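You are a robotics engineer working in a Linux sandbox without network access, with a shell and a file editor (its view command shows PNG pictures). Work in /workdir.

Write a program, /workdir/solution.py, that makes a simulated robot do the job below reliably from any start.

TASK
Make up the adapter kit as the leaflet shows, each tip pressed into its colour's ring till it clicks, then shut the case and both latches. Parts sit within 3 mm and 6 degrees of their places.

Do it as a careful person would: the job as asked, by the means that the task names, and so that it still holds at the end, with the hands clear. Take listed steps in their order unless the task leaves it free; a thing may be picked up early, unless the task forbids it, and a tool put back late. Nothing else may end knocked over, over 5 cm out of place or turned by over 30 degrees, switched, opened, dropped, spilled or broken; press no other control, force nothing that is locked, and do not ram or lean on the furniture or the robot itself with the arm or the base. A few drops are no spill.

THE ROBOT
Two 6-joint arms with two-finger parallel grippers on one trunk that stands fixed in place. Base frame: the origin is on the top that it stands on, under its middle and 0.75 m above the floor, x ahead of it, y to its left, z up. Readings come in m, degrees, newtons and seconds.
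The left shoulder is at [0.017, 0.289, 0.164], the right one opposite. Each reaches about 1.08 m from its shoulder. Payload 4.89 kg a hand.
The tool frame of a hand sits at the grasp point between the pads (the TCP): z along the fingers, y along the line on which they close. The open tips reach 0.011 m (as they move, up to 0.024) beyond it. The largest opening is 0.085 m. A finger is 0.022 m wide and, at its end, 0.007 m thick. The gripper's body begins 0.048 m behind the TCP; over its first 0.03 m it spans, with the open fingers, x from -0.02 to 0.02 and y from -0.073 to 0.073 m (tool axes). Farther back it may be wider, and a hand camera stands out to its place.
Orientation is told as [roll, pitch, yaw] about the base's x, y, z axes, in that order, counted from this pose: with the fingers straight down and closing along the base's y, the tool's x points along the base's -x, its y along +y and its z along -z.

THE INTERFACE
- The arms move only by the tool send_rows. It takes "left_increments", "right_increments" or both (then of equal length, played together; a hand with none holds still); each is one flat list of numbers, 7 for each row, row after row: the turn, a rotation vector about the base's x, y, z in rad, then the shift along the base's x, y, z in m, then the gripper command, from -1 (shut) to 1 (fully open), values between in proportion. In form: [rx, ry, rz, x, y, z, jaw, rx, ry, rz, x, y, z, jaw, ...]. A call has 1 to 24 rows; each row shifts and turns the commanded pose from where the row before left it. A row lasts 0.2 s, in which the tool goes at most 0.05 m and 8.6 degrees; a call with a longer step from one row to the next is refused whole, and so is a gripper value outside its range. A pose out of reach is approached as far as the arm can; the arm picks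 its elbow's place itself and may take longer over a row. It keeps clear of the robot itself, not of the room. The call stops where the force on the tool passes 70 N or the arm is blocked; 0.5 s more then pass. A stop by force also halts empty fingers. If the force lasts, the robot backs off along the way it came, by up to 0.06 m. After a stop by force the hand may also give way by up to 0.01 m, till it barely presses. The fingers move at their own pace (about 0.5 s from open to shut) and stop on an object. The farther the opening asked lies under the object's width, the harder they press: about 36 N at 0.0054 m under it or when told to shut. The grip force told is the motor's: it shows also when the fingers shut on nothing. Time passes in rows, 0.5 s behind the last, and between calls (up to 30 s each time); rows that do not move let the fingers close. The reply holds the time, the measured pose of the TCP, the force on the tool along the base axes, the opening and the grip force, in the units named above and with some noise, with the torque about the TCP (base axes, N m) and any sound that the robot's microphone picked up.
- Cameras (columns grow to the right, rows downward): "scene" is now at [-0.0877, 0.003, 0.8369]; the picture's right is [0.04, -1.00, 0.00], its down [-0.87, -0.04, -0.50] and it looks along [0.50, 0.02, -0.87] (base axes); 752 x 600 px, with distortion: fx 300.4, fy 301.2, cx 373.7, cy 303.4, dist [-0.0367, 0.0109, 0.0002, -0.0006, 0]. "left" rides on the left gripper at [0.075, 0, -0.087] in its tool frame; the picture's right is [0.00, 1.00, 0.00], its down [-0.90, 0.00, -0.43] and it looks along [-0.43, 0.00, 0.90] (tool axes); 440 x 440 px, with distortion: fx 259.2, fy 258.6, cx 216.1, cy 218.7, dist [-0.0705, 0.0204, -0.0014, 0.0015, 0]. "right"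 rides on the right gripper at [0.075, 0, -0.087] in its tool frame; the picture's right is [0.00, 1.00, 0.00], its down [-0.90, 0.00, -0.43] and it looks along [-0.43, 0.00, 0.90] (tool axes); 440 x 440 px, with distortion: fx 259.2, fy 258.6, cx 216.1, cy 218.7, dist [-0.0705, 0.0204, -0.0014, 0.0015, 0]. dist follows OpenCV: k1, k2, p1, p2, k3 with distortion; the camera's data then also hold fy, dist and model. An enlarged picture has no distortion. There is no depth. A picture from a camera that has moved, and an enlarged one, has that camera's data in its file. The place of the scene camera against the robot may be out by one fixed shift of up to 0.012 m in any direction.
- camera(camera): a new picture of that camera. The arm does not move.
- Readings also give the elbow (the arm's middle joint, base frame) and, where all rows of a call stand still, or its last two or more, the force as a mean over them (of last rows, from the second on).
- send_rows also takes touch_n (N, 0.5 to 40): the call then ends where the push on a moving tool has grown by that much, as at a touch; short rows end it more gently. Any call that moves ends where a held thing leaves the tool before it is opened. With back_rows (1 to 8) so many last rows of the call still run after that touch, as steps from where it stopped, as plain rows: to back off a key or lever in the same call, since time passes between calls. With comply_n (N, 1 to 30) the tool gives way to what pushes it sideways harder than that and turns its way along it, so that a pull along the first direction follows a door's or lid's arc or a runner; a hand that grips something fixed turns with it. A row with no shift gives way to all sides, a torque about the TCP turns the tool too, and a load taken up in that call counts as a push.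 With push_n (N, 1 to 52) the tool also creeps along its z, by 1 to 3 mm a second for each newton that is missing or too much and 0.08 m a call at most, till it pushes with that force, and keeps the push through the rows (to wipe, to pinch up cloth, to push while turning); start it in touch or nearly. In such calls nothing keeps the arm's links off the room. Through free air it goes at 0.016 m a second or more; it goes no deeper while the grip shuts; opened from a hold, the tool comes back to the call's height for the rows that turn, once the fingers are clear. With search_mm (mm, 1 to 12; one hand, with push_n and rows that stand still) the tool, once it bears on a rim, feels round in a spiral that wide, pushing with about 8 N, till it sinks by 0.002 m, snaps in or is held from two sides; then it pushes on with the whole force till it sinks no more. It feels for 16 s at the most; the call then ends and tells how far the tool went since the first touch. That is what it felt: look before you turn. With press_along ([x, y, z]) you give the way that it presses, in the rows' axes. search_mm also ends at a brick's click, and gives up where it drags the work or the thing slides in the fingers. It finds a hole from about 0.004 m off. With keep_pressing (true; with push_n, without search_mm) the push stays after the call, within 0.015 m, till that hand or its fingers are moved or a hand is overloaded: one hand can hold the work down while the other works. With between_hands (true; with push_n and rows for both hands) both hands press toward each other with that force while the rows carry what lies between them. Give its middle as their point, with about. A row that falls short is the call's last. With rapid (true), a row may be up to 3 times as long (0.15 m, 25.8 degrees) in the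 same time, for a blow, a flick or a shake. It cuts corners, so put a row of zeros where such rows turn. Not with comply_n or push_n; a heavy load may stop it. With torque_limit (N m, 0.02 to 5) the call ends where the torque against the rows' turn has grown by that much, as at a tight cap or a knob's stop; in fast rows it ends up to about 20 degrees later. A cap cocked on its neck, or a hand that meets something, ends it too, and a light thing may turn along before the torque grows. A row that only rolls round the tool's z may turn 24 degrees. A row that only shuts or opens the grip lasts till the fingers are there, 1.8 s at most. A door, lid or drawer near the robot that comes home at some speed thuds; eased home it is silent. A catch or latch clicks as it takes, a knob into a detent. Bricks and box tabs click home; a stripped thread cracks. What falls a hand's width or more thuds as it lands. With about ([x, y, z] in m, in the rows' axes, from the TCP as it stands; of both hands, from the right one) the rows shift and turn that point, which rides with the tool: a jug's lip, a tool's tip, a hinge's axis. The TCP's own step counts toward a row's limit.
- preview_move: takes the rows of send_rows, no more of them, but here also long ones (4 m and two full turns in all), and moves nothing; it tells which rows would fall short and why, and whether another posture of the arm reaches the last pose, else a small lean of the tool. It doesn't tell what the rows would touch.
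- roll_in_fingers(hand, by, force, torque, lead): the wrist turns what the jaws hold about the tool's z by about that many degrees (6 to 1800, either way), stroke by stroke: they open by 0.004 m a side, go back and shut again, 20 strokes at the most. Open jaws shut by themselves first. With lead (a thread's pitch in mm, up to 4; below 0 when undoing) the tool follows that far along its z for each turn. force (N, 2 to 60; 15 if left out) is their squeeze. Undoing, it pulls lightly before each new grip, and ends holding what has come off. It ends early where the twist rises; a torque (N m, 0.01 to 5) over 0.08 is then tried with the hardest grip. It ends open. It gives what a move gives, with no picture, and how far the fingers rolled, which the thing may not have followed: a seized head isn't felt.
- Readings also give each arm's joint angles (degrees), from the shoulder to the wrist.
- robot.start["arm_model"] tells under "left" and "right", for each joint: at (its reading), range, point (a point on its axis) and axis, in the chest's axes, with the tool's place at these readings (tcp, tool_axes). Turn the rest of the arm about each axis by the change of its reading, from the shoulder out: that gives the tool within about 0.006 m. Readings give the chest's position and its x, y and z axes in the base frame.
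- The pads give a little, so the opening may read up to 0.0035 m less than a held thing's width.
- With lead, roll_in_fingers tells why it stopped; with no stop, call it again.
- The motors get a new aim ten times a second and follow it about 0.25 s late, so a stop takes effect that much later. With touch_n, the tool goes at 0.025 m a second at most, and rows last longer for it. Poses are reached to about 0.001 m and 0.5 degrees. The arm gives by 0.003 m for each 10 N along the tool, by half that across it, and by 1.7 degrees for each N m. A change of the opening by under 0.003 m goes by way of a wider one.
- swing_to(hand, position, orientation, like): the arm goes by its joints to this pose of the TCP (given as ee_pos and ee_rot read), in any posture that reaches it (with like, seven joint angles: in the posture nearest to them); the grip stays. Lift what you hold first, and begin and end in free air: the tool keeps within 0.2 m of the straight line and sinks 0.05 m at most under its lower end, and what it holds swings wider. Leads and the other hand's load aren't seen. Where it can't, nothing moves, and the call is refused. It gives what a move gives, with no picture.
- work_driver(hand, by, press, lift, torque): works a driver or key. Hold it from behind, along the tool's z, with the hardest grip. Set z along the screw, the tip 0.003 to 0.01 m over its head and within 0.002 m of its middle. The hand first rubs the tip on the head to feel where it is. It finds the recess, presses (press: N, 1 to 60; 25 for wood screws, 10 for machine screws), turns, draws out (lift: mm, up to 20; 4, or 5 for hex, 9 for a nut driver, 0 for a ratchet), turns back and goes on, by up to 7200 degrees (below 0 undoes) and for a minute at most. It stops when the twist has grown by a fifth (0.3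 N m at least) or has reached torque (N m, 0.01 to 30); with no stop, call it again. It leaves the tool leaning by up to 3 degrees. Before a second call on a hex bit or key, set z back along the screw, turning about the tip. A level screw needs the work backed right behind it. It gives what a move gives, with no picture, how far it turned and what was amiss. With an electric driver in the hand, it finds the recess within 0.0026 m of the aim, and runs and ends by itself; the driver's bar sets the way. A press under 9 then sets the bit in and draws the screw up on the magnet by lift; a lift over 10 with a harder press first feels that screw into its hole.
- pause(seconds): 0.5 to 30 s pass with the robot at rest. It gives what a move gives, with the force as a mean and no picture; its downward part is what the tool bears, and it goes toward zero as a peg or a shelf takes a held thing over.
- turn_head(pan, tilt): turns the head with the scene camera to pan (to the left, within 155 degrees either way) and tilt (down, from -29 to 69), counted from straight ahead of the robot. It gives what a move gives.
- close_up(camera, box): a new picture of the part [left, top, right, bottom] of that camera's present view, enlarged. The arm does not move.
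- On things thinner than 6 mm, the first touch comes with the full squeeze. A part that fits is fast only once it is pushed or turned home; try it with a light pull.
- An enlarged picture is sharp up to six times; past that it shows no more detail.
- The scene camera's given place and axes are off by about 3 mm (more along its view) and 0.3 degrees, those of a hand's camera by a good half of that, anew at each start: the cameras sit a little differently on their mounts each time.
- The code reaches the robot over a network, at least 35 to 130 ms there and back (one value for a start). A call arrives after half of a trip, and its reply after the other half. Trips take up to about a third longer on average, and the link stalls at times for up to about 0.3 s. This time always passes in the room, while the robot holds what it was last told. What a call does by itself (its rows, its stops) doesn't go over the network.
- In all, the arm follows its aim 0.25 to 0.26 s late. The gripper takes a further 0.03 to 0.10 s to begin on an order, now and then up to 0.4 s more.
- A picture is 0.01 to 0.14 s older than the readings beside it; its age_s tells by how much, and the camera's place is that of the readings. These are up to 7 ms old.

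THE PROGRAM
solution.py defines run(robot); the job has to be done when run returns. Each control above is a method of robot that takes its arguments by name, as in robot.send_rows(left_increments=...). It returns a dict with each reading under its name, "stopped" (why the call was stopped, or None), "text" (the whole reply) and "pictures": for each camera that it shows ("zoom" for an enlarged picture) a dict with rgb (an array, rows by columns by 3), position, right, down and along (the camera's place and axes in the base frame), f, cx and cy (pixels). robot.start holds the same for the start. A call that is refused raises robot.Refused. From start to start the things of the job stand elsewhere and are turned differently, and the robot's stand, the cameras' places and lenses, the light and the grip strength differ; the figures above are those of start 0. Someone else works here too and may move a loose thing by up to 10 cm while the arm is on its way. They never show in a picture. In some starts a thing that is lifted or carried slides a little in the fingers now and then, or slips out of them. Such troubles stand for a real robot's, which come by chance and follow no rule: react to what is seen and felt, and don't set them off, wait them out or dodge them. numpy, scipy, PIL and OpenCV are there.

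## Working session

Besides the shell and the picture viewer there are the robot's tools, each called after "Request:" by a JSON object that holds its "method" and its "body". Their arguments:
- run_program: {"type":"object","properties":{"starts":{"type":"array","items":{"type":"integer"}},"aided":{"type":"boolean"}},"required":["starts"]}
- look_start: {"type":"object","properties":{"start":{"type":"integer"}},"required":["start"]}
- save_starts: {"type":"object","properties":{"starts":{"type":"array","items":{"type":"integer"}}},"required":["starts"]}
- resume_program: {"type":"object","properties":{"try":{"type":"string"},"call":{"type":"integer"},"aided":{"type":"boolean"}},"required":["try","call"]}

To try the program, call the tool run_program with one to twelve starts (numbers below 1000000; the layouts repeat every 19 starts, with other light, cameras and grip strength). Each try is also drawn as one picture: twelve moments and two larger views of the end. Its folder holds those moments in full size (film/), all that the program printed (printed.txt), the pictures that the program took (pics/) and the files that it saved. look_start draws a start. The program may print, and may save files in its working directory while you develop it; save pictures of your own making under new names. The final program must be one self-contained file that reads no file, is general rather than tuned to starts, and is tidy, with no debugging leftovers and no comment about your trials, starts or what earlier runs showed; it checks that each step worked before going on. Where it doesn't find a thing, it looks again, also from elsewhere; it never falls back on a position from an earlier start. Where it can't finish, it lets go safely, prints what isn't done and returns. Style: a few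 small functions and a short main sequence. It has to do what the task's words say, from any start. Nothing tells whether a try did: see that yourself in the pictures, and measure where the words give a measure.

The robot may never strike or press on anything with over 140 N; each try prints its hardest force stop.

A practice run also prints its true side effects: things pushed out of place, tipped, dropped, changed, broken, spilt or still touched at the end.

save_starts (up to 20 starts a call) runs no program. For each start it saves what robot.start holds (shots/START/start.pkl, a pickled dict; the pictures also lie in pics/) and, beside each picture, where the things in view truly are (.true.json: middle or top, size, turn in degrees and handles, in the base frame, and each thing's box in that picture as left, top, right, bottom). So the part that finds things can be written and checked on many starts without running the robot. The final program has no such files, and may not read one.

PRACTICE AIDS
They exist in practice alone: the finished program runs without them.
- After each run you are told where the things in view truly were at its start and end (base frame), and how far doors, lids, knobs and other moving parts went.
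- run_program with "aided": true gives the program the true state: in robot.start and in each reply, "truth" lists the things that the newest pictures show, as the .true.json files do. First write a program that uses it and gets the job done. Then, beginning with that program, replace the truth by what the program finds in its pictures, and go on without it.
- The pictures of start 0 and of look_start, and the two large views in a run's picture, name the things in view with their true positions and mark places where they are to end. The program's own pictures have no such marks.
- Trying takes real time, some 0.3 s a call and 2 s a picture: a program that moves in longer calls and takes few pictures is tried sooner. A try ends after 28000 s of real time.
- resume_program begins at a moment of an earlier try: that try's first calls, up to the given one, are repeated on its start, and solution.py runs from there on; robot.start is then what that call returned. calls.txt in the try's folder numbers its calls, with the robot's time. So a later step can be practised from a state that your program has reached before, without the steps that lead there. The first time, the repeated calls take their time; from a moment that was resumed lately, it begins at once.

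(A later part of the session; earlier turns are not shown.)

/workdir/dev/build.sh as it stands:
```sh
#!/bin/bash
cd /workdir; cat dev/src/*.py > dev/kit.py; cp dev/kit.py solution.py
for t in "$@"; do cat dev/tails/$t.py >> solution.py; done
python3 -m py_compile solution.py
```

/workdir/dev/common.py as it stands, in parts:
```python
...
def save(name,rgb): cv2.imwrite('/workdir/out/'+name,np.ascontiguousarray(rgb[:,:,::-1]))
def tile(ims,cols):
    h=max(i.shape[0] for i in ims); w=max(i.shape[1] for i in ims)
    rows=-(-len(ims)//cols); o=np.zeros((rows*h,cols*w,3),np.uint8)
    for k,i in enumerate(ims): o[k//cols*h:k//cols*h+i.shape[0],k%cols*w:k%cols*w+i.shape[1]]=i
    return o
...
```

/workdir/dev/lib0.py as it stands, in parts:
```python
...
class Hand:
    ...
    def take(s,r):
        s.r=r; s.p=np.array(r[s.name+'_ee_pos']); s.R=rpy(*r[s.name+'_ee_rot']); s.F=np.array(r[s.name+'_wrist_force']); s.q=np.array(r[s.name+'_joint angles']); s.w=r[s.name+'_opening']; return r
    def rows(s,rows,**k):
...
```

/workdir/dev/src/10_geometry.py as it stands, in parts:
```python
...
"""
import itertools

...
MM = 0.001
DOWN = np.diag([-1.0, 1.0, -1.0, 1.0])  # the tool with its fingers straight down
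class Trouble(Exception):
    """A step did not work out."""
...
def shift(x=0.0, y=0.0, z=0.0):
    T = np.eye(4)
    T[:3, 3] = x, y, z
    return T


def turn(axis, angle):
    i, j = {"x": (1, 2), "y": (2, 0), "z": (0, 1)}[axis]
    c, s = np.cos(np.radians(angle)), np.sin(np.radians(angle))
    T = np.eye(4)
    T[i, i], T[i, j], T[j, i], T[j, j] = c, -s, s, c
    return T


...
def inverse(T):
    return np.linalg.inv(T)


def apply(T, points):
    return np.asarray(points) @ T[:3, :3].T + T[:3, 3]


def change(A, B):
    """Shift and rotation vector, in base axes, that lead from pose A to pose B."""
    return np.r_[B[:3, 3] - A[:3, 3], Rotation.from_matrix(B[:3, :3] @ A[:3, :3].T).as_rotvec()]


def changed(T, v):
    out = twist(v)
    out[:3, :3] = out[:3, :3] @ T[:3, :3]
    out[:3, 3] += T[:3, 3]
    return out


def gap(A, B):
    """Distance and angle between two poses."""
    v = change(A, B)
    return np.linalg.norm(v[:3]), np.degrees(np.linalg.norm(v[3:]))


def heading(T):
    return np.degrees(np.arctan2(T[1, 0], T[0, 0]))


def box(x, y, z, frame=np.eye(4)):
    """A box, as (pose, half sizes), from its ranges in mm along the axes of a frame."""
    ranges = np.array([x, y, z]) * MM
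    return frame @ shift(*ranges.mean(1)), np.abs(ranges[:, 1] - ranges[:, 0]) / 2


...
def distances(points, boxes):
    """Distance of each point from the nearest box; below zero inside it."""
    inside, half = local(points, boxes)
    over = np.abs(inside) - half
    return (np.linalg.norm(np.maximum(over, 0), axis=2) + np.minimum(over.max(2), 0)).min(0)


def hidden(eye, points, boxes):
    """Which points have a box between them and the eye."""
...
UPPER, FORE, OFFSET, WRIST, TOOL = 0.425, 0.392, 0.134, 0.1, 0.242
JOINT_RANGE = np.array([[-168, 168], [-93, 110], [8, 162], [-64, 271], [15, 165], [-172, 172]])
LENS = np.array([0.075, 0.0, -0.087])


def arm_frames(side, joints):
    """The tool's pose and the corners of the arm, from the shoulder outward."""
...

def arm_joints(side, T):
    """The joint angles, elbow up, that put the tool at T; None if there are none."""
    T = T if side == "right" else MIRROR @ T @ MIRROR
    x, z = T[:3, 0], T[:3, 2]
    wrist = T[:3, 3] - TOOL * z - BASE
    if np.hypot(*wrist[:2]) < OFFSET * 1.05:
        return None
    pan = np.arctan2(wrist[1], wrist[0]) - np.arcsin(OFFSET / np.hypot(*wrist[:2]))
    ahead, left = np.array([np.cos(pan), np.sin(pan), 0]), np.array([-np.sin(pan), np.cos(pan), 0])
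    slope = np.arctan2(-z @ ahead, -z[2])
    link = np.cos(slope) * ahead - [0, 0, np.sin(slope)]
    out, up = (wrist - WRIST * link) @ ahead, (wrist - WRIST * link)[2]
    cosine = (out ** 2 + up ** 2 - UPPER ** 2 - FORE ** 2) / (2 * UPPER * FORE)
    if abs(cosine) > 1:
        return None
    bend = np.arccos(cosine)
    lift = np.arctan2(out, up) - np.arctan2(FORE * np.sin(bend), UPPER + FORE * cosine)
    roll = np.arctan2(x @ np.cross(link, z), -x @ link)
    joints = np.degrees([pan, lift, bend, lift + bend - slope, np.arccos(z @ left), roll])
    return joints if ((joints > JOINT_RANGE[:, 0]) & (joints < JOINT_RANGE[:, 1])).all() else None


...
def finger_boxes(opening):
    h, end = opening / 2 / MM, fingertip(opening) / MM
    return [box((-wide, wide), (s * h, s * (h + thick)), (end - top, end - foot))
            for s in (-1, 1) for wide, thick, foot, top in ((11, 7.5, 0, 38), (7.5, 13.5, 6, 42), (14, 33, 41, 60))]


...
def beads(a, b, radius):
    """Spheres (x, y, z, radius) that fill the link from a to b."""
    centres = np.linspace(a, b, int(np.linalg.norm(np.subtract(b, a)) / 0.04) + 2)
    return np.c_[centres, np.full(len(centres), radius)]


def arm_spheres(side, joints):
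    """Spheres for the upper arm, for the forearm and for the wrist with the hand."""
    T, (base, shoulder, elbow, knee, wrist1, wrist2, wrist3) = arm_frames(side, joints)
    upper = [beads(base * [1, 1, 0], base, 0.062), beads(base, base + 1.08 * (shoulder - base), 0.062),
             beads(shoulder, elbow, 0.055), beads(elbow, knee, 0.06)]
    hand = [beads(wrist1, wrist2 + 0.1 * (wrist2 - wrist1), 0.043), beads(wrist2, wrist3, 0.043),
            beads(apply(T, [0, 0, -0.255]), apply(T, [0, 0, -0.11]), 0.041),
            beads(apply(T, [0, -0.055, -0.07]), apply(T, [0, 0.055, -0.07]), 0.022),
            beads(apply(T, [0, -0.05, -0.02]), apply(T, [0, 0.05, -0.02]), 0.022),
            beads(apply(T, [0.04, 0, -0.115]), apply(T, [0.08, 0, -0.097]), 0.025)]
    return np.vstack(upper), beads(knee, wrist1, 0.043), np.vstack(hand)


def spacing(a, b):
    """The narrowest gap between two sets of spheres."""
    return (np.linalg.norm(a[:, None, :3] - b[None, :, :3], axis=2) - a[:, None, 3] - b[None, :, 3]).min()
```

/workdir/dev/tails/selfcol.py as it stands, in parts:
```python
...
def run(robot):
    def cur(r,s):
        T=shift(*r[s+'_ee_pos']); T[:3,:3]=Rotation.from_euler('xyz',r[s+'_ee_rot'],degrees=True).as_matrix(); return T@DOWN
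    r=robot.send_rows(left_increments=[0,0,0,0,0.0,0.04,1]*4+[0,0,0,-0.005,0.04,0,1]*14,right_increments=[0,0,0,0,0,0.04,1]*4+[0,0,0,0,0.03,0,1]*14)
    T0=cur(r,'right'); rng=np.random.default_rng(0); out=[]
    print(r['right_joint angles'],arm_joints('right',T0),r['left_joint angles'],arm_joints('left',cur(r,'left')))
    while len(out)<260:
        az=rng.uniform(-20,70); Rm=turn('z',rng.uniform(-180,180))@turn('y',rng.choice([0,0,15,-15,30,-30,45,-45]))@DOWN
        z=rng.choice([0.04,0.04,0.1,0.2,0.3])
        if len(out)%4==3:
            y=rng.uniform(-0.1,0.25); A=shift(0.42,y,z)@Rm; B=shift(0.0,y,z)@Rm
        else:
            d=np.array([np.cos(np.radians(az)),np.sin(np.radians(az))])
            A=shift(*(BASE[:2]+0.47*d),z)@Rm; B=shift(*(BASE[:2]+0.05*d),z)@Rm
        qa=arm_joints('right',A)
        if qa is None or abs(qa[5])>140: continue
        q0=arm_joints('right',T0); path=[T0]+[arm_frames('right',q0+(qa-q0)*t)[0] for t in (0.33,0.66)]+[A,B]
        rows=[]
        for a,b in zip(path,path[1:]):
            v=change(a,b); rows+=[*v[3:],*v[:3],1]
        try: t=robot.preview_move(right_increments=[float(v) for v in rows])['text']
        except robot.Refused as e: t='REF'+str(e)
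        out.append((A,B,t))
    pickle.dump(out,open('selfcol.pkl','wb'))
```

View /workdir/out/o.png

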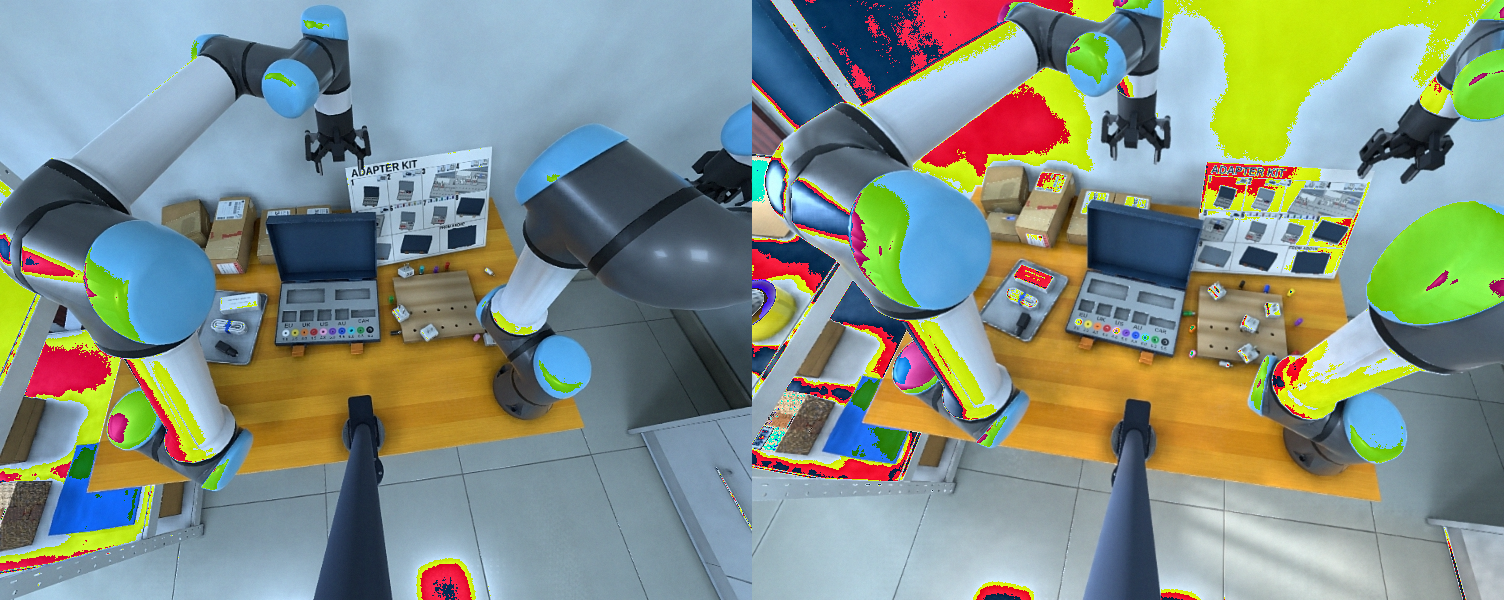

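```bash
cd /workdir/dev; python3 - <<'EOF'
import re
s=open('src/10_geometry.py').read()
a=s.index('def arm_spheres'); b=s.index('def spacing')
s=s[:a]+'''def arm_spheres(side, joints):
    """The tool's pose, and spheres for the upper arm, the forearm, the wrist and the gripper."""
    T, (base, shoulder, elbow, knee, wrist1, wrist2, wrist3) = arm_frames(side, joints)
    upper = [beads(base * [1, 1, 0], base, 0.062), beads(base, base + 1.08 * (shoulder - base), 0.062),
             beads(shoulder, elbow, 0.055), beads(elbow, knee, 0.06)]
    wrist = [beads(wrist1, wrist2 + 0.1 * (wrist2 - wrist1), 0.043), beads(wrist2, wrist3, 0.043),
             beads(apply(T, [0, 0, -0.255]), apply(T, [0, 0, -0.135]), 0.041)]
    return T, np.vstack(upper), beads(knee, wrist1, 0.043), np.vstack(wrist), carried(T, GRIPPER)


def carried(T, spheres):
    return np.c_[apply(T, spheres[:, :3]), spheres[:, 3]]


'''+s[b:]+'''

GRIPPER = np.vstack([[0, 0, -0.11, 0.041], beads([0, -0.055, -0.07], [0, 0.055, -0.07], 0.022),
                     beads([0, -0.05, -0.025], [0, 0.05, -0.025], 0.022),
                     beads([0.04, 0, -0.115], [0.08, 0, -0.097], 0.025)])
POLE = beads([0, 0, 0], [-0.04, 0, 0.85], 0.035)
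'''
s=s.replace('[8, 162]','[8, 157]').replace('LENS = np.array([0.075, 0.0, -0.087])\n','PARKED = np.array([20.0, -25.0, 65.0, 40.0, 90.0, 0.0])  # clear of the other arm and of the scene camera\'s view\n')
open('src/10_geometry.py','w').write(s)
EOF
cat > src/30_vision.py <<'EOF'


# ---------------------------------------------------------------- pictures

def camera_pose(picture):
    T = shift(*picture["position"])
    T[:3, :3] = np.transpose([picture["right"], picture["down"], picture["along"]])
    return T


class View:
    """A picture without distortion, and the camera that took it."""

    def __init__(self, rgb, pose, f, centre, covers=()):
        self.rgb, self.pose, self.f, self.centre = np.float32(rgb), pose, f, np.array(centre)
        self.covers = list(covers)  # boxes that were in the way then

    @property
    def eye(self):
        return self.pose[:3, 3]

    def project(self, points):
        seen = (np.asarray(points) - self.eye) @ self.pose[:3, :3]
        return self.f * seen[..., :2] / np.maximum(seen[..., 2:], 0.01) + self.centre

    def ray(self, pixel):
        way = self.pose[:3, :3] @ np.r_[(pixel - self.centre) / self.f, 1]
        return way / np.linalg.norm(way)

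    def at_height(self, pixel, z):
        way = self.ray(pixel)
        return self.eye + way * (z - self.eye[2]) / way[2]

    def inside(self, pixels, border=2):
        return ((pixels > border) & (pixels < np.array(self.rgb.shape[1::-1]) - 1 - border)).all(-1)

    def pixel_size(self, point):
        return (point - self.eye) @ self.pose[:3, 2] / self.f

    def sample(self, pixels, image=None):
        image = self.rgb if image is None else image
        return cv2.remap(image, np.float32(pixels), None, cv2.INTER_LINEAR, borderMode=cv2.BORDER_REPLICATE)


class Camera:
    """Takes enlarged pictures, and knows how it truly sits on its mount."""

    def __init__(self, robot, name):
        self.robot, self.name, self.error = robot, name, np.eye(4)
        picture = robot.camera(camera=name)["pictures"][name]
        self.whole = View(picture["rgb"], camera_pose(picture), picture["f"], (picture["cx"], picture["cy"]))

    def shoot(self, pose, points, covers=()):
        """A picture that holds these points, with the camera at this pose."""
        self.whole.pose = pose
        pixels, size = self.whole.project(points), np.array(self.whole.rgb.shape[1::-1])
        span = size * np.clip((np.ptp(pixels, axis=0) / size).max(), 1 / 6, 1)
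        corner = np.clip((pixels.min(0) + pixels.max(0) - span) / 2, 0, size - span)
        part = [int(v) for v in np.r_[corner, corner + span].round()]
        picture = self.robot.close_up(camera=self.name, box=part)["pictures"]["zoom"]
        return View(picture["rgb"], camera_pose(picture) @ self.error, picture["f"],
                    (picture["cx"] - 0.5, picture["cy"] - 0.5), covers)
EOF
cat > src/40_motion.py <<'EOF'


# ---------------------------------------------------------------- moving the arms

class Arm:
    def __init__(self, robot, side, world):
        self.robot, self.side, self.world = robot, side, world
        self.read(robot.start)
        self.jaw, self.load = self.opening, np.zeros((0, 4))
        self.camera = Camera(robot, side)
        self.lens = inverse(self.pose) @ self.camera.whole.pose

    def read(self, reply):
        self.pose = shift(*reply[self.side + "_ee_pos"])
        self.pose[:3, :3] = Rotation.from_euler("xyz", reply[self.side + "_ee_rot"], degrees=True).as_matrix()
        self.pose = self.pose @ DOWN
        self.opening, self.text = reply[self.side + "_opening"], reply.get("text", "")
        joints = arm_joints(self.side, self.pose, slack=12)
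        self.joints = self.joints if joints is None else joints

    def play(self, poses, **options):
        """Go through the poses, one row each; False if the arm was stopped on the way."""
        steps = [change(a, b) for a, b in zip([self.pose] + poses, poses)]
        rows = [[*v[3:], *v[:3], np.clip(self.jaw / 0.0425 - 1, -1, 1)] for v in steps]
        for first in range(0, len(rows), 24):
            flat = [float(v) for row in rows[first:first + 24] for v in row]
            reply = self.robot.send_rows(**{self.side + "_increments": flat}, **options)
            self.read(reply)
            if reply["stopped"]:
                return False
        return True

    def line(self, goal, step=0.04, **options):
        distance, angle = gap(self.pose, goal)
        count = int(max(distance / step, angle / 8)) + 1
        way = change(self.pose, goal)
        return self.play([changed(self.pose, way * (k + 1) / count) for k in range(count)], **options)

    def settle(self, goal):
        """Go to the goal and take out what error is left."""
        for _ in range(3):
            distance, angle = gap(self.pose, goal)
            if distance < 0.25 * MM and angle < 0.2:
                return
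            if not self.line(goal, step=0.02):
                break
        if gap(self.pose, goal)[0] > 1.5 * MM:
            raise Trouble("the %s hand does not get to its place" % self.side)

    def grip(self, opening):
        self.jaw = opening
        self.play([self.pose])

    def slack(self, joints, other, boxes, whole=True):
        """How much more room than it needs the arm has in this posture."""
        T, upper, fore, wrist, gripper = arm_spheres(self.side, joints)
        hand = np.vstack([wrist, gripper])
        if whole:
            ends = beads([0, -self.jaw / 2, 0.01], [0, self.jaw / 2, 0.01], 0.018)
            wrist = np.vstack([hand, carried(T, np.vstack([ends, self.load]))])
        free = np.vstack([fore, wrist])
        every = np.vstack([upper, fore, hand])
        return min(spacing(hand, upper) - 0.05, spacing(every, POLE) - 0.015, spacing(every, other) - 0.06,
                   (self.world.room(free[:, :3], boxes) - free[:, 3]).min() - 0.015,
                   (distances(upper[-16:, :3], boxes) - upper[-16:, 3]).min() - 0.02)

    def other(self, parked=False):
        """Spheres for the other arm."""
        arm = next(a for a in self.world.arms if a is not self)
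        return np.vstack(arm_spheres(arm.side, PARKED if parked else arm.joints)[1:])

    def between(self, a, b):
        """Postures from a to b that are one row apart."""
        poses = [arm_frames(self.side, q)[0] for q in np.linspace(a, b, 9)]
        widest = max(max(d / 0.044, angle / 7.6) for d, angle in map(gap, poses, poses[1:]))
        return list(np.linspace(a, b, int(8 * widest) + 2)[1:])

    def route(self, goal):
        """The shortest clear way to the goal posture, by way of raised ones if need be."""
        other, boxes = self.other(), self.world.boxes()
        raised = [arm_joints(self.side, shift(z=rise) @ arm_frames(self.side, q)[0] @ shift(z=-back))
                  for q in (self.joints, goal) for rise, back in ((0.04, 0), (0.1, 0), (0.2, 0), (0.03, 0.1))]
        stops = [self.joints, goal, PARKED, np.r_[PARKED[:5], goal[5]]] + [q for q in raised if q is not None]
        ends = [min(self.slack(q, other, boxes) - 0.002, 0) for q in stops[:2]] + [0] * len(stops)

        @functools.lru_cache(None)
        def clear(i, j):
            return all(self.slack(q, other, boxes) >= min(ends[i], ends[j]) for q in self.between(stops[i], stops[j]))

        ways = [(0, *middle, 1) for n in range(4) for middle in itertools.permutations(range(2, len(stops)), n)]
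        for way in sorted(ways, key=lambda w: sum(effort(stops[i], stops[j]) for i, j in zip(w, w[1:]))):
            if all(map(clear, way, way[1:])):
                return [q for i, j in zip(way, way[1:]) for q in self.between(stops[i], stops[j])]
        raise Trouble("no clear way for the %s arm" % self.side)

    def travel(self, goal):
        """Go to a posture through free air, with the other arm out of the way."""
        for arm in self.world.arms:
            if arm is not self and goal is not PARKED:
                arm.park()
        if not self.play([arm_frames(self.side, q)[0] for q in self.route(goal)]):
            raise Trouble("the %s arm was stopped on its way" % self.side)

    def park(self):
        if effort(self.joints, PARKED) > 5:
            self.travel(PARKED)

    def shoot(self, points):
        covers = [(self.pose @ frame, half + MM) for frame, half in finger_boxes(self.opening)]
        return self.camera.shoot(self.pose @ self.lens, points, covers)

    def viewpoint(self, points, earlier=(), away=0.1):
        """The cost and posture of a good look at the points, from another side than the earlier views."""
        middle, other, boxes, options = points.mean(0), self.other(parked=True), self.world.boxes(), []
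        tall = [b for b in boxes if b[0][2, 3] > 0.06]
        for yaw, (pitch, roll), more in itertools.product(range(0, 360, 30), LEANS, (0, 0.06, 0.14)):
            T = shift(*middle) @ turn("z", yaw) @ turn("y", pitch) @ turn("x", roll) @ DOWN @ shift(z=-away - more)
            joints, eye = arm_joints(self.side, T), (T @ self.lens)[:3, 3]
            if joints is not None:
                apart = min([angle_between(eye - middle, view.eye - middle) for view in earlier], default=90)
                steep = angle_between(eye - middle, [0, 0, 1])
                cost = effort(self.joints, joints) + 12 * max(38 - apart, 0) + 1500 * more + 4 * max(steep - 30, 0)
                options.append((cost, joints, eye))
        for cost, joints, eye in sorted(options, key=lambda o: o[0]):
            if hidden(eye, points, tall).mean() < 0.15 and self.slack(joints, other, boxes) > 0:
                return cost, joints
        return np.inf, None


LEANS = [(0, 0), (20, 0), (-15, 0), (0, 22), (0, -22), (42, 0), (20, 35), (20, -35)]


def effort(a, b):
    return np.linalg.norm((a - b) * [1.5, 1.5, 1.2, 0.7, 0.7, 0.4])
EOF
python3 - <<'EOF'
s=open('/workdir/dev/src/10_geometry.py').read()
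s=s.replace('import itertools','import functools\nimport itertools')
s=s.replace('def arm_joints(side, T):','def arm_joints(side, T, slack=0):')
s=s.replace("((joints > JOINT_RANGE[:, 0]) & (joints < JOINT_RANGE[:, 1])).all()","((joints > JOINT_RANGE[:, 0] - slack) & (joints < JOINT_RANGE[:, 1] + slack)).all()")
s=s.replace('''def heading(T):''','''def angle_between(a, b):
    return np.degrees(np.arctan2(np.linalg.norm(np.cross(a, b)), np.dot(a, b)))


def heading(T):''')
open('/workdir/dev/src/10_geometry.py','w').write(s)
EOF
cat > tails/collect.py <<'EOF'

import pickle, time
class W:
    def room(s,p,boxes): return np.minimum.reduce([distances(p,boxes),p[:,2],0.72-p[:,0],0.72-np.abs(p[:,1])])
    def boxes(s): return s.b
def cube(c,h): return c+h*np.array(list(itertools.product((-1,1),repeat=3)))
def dump(v): return dict(rgb=v.rgb.astype(np.uint8),pose=v.pose,f=v.f,centre=v.centre,covers=v.covers)
def run(robot):
    w=W(); w.b=[box((470,700),(-700,700),(0,200))]
    w.arms=[Arm(robot,s,w) for s in ('left','right')]
    T={}
    def note(r):
        for t in r.get('truth',[]): T[t['name']]=t
    note(robot.start)
    for a in w.arms: a.park()
    cam=Camera(robot,'scene'); out={'scene':[]}
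    r=robot.camera(camera='scene'); note(r)
    for x,y in itertools.product(((0.07,0.35),(0.35,0.66)),((-0.58,-0.19),(-0.19,0.19),(0.19,0.58))):
        out['scene'].append(dump(cam.shoot(cam.whole.pose,np.array([[a,b,0] for a in x for b in y]))))
    c=T['kit case']; case=shift(*c['centre'][:2])@turn('z',c['yaw'])@shift(y=-0.0624)
    w.b=[box((480,700),(-700,700),(0,260)),box((-143,143),(-68,165),(0,50),case),box((-146,146),(0,198),(0,43),case@shift(0,0.1665,0.022)@turn('x',180-108)@shift(z=0)@turn('x',0)),box((100,480),(-500,500),(0,50))]
    w.b[2]=box((-146,146),(-198,0),(0,43),case@shift(0,0.1665,0.022)@turn('x',-108))
    def look(a,pts,n,away):
        vs=[]
        for k in range(n):
            cost,q=a.viewpoint(pts,vs,away)
            if q is None: print('no view',a.side,pts.mean(0)); break
            a.travel(q); vs.append(a.shoot(pts))
        return [dict(dump(v),side=a.side) for v in vs]
    rnd=np.random.default_rng(1)
    for a in w.arms:
        t0=time.time()
        out['cal_'+a.side]=look(a,apply(case,[[x,y,0.017] for x in (-0.135,0.135) for y in (-0.02,0.1)]),3,0.15)
        names=[n for n in T if 'case' not in n and (('head' in n or 'tip' in n)==(a.side=='right'))]
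        for n in sorted(names,key=lambda n:T[n]['centre'][1]):
            t=T[n]
            if 'tip' in n and t['tilt']<5 and rnd.random()<0.6 and n.split()[0] not in('yellow','orange','white'): continue
            h=0.036 if 'head' in n else 0.026 if 'tip' in n else 0.06
            try: out[n]=look(a,cube(np.array(t['centre']),h*np.array([1,1,0.4])),2,0.1)
            except Trouble as e: print(n,e)
        print(a.side,time.time()-t0)
    out['truth']=T
    pickle.dump(out,open('data.pkl','wb'))
EOF
./build.sh collect; sed -n 1,3p /tmp/all.txt >/dev/null; grep -h "car" /tmp/all.txt | head -3
```

```text
   black car plug         [0.258, 0.345, 0.016] -124.0 0 [0.004, 0.027]  
   black car plug         [0.257, 0.339, 0.016] 87.0 0 [0.004, 0.027]  
   black car plug         [0.199, 0.407, 0.012] 109.0 0 [0.0, 0.023]  
```

Request:
{"method": "run_program", "body": {"starts": [0], "aided": true}}

```text
start 0: the program ran to its end; ended at 113 s after 83 calls; force stops 0; side effects: none; picture: runs/015_start0/film.png
truly, at the start (base frame, m): kit case middle [0.31, 0.126, 0.011], turned -92.0 degrees; white power brick middle [0.346, 0.375, 0.019], turned -89.0 degrees; tied white lead middle [0.277, 0.371, 0.016], turned -92.0 degrees; slant pin mains head middle [0.161, 0.124, 0.019], turned 11.0 degrees; flat pin mains head middle [0.198, -0.065, 0.025], turned -91.0 degrees; three pin mains head middle [0.351, -0.313, 0.037], turned 65.0 degrees; white barrel tip middle [0.381, -0.402, 0.006], turned 62.0 degrees; yellow barrel tip middle [0.154, 0.025, 0.017], turned -30.0 degrees; red barrel tip middle [0.398, -0.195, 0.017], turned -25.0 degrees; pink barrel tip middle [0.158, -0.177, 0.017], turned -16.0 degrees; purple barrel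 tip middle [0.26, -0.2, 0.023], turned -90.0 degrees; blue barrel tip middle [0.398, -0.074, 0.017], turned -140.0 degrees; teal barrel tip middle [0.306, -0.325, 0.017], turned 171.0 degrees; green barrel tip middle [0.409, -0.333, 0.017], turned -110.0 degrees; black barrel tip middle [0.149, 0.056, 0.006], turned 99.0 degrees; kit case lid middle [0.476, 0.121, 0.109], turned to 108.0 degrees (shut 0.0, open 108.0)
truly, at the end (base frame, m): kit case middle [0.31, 0.126, 0.011], turned -92.0 degrees; white power brick middle [0.346, 0.375, 0.019], turned -89.0 degrees; tied white lead middle [0.277, 0.371, 0.016], turned -92.0 degrees; black car plug middle [0.231, 0.48, 0.012], turned 11.0 degrees; slant pin mains head middle [0.161, 0.124, 0.019], turned 11.0 degrees; round pin mains head middle [0.178, -0.338, 0.033], turned -46.0 degrees; flat pin mains head middle [0.198, -0.065, 0.025], turned -91.0 degrees; three pin mains head middle [0.351, -0.313, 0.037], turned 65.0 degrees; white barrel tip middle [0.381, -0.402, 0.006], turned 62.0 degrees; yellow barrel tip middle [0.154, 0.025, 0.017], turned -30.0 degrees; orange barrel tip middle [0.184, -0.381, 0.017], turned -48.0 degrees; red barrel tip middle [0.398, -0.195, 0.017], turned -25.0 degrees; pink barrel tip middle [0.158, -0.177, 0.017], turned -16.0 degrees; purple barrel tip middle [0.26, -0.2, 0.023], turned -90.0 degrees; teal barrel tip middle [0.306, -0.325, 0.017], turned 171.0 degrees; green barrel tip middle [0.409, -0.333, 0.017], turned -110.0 degrees
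truly, parts that move: kit case lid turns from 0 (shut) to 108 (open) degrees: 108 at the start, 108 to 108 on the way, 108 at the end
left 44.85360336303711
right 97.8280439376831
```

```bash
cd /workdir/dev; cat >> common.py <<'EOF'
def data(s):
    import kit
    f=sorted(glob.glob(f'/workdir/runs/*_start{s}/**/data.pkl',recursive=True))[-1]
    D=pickle.load(open(f,'rb')); out={'truth':D.pop('truth')}
    for k,vs in D.items():
        out[k]=[]
        for v in vs:
            w=kit.View(v['rgb'],v['pose'],v['f'],v['centre'],v['covers']); w.side=v.get('side'); out[k].append(w)
    return out
def u8(im,g=1.5): return np.clip(im*g,0,255).astype(np.uint8).copy()
EOF
python3 -c "
from common import *
D=data(0); print(D.keys())
for v in D['scene']: print(v.f,v.centre,v.pose[:3,2].round(3),v.rgb.shape)
save('o.png',cv2.resize(tile([u8(D['scene'][i].rgb) for i in (5,4,3,2,1,0)],3),None,fx=0.66,fy=0.66,interpolation=cv2.INTER_AREA))
ims=[cv2.resize(u8(v.rgb),(220,220),interpolation=cv2.INTER_AREA) for k in D if k not in('truth','scene') for v in D[k]]
save('o2.png',tile(ims,7))
"
```

```text
dict_keys(['truth', 'scene', 'cal_left', 'tied white lead', 'white power brick', 'black car plug', 'cal_right', 'white barrel tip', 'orange barrel tip', 'round pin mains head', 'green barrel tip', 'three pin mains head', 'purple barrel tip', 'blue barrel tip', 'flat pin mains head', 'yellow barrel tip', 'black barrel tip', 'slant pin mains head'])
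1402.4 [-315.3   -3.7] [ 0.496  0.021 -0.868] (599, 752, 3)
1580.0 [352.2  -8.1] [ 0.496  0.021 -0.868] (599, 752, 3)
1414.1 [1004.4   45.1] [ 0.496  0.021 -0.868] (599, 752, 3)
1671.2 [-342.1  422.8] [ 0.496  0.021 -0.868] (599, 752, 3)
1797.3 [334.3 451.5] [ 0.496  0.021 -0.868] (599, 752, 3)
1670.2 [988.7 464.2] [ 0.496  0.021 -0.868] (599, 752, 3)
```

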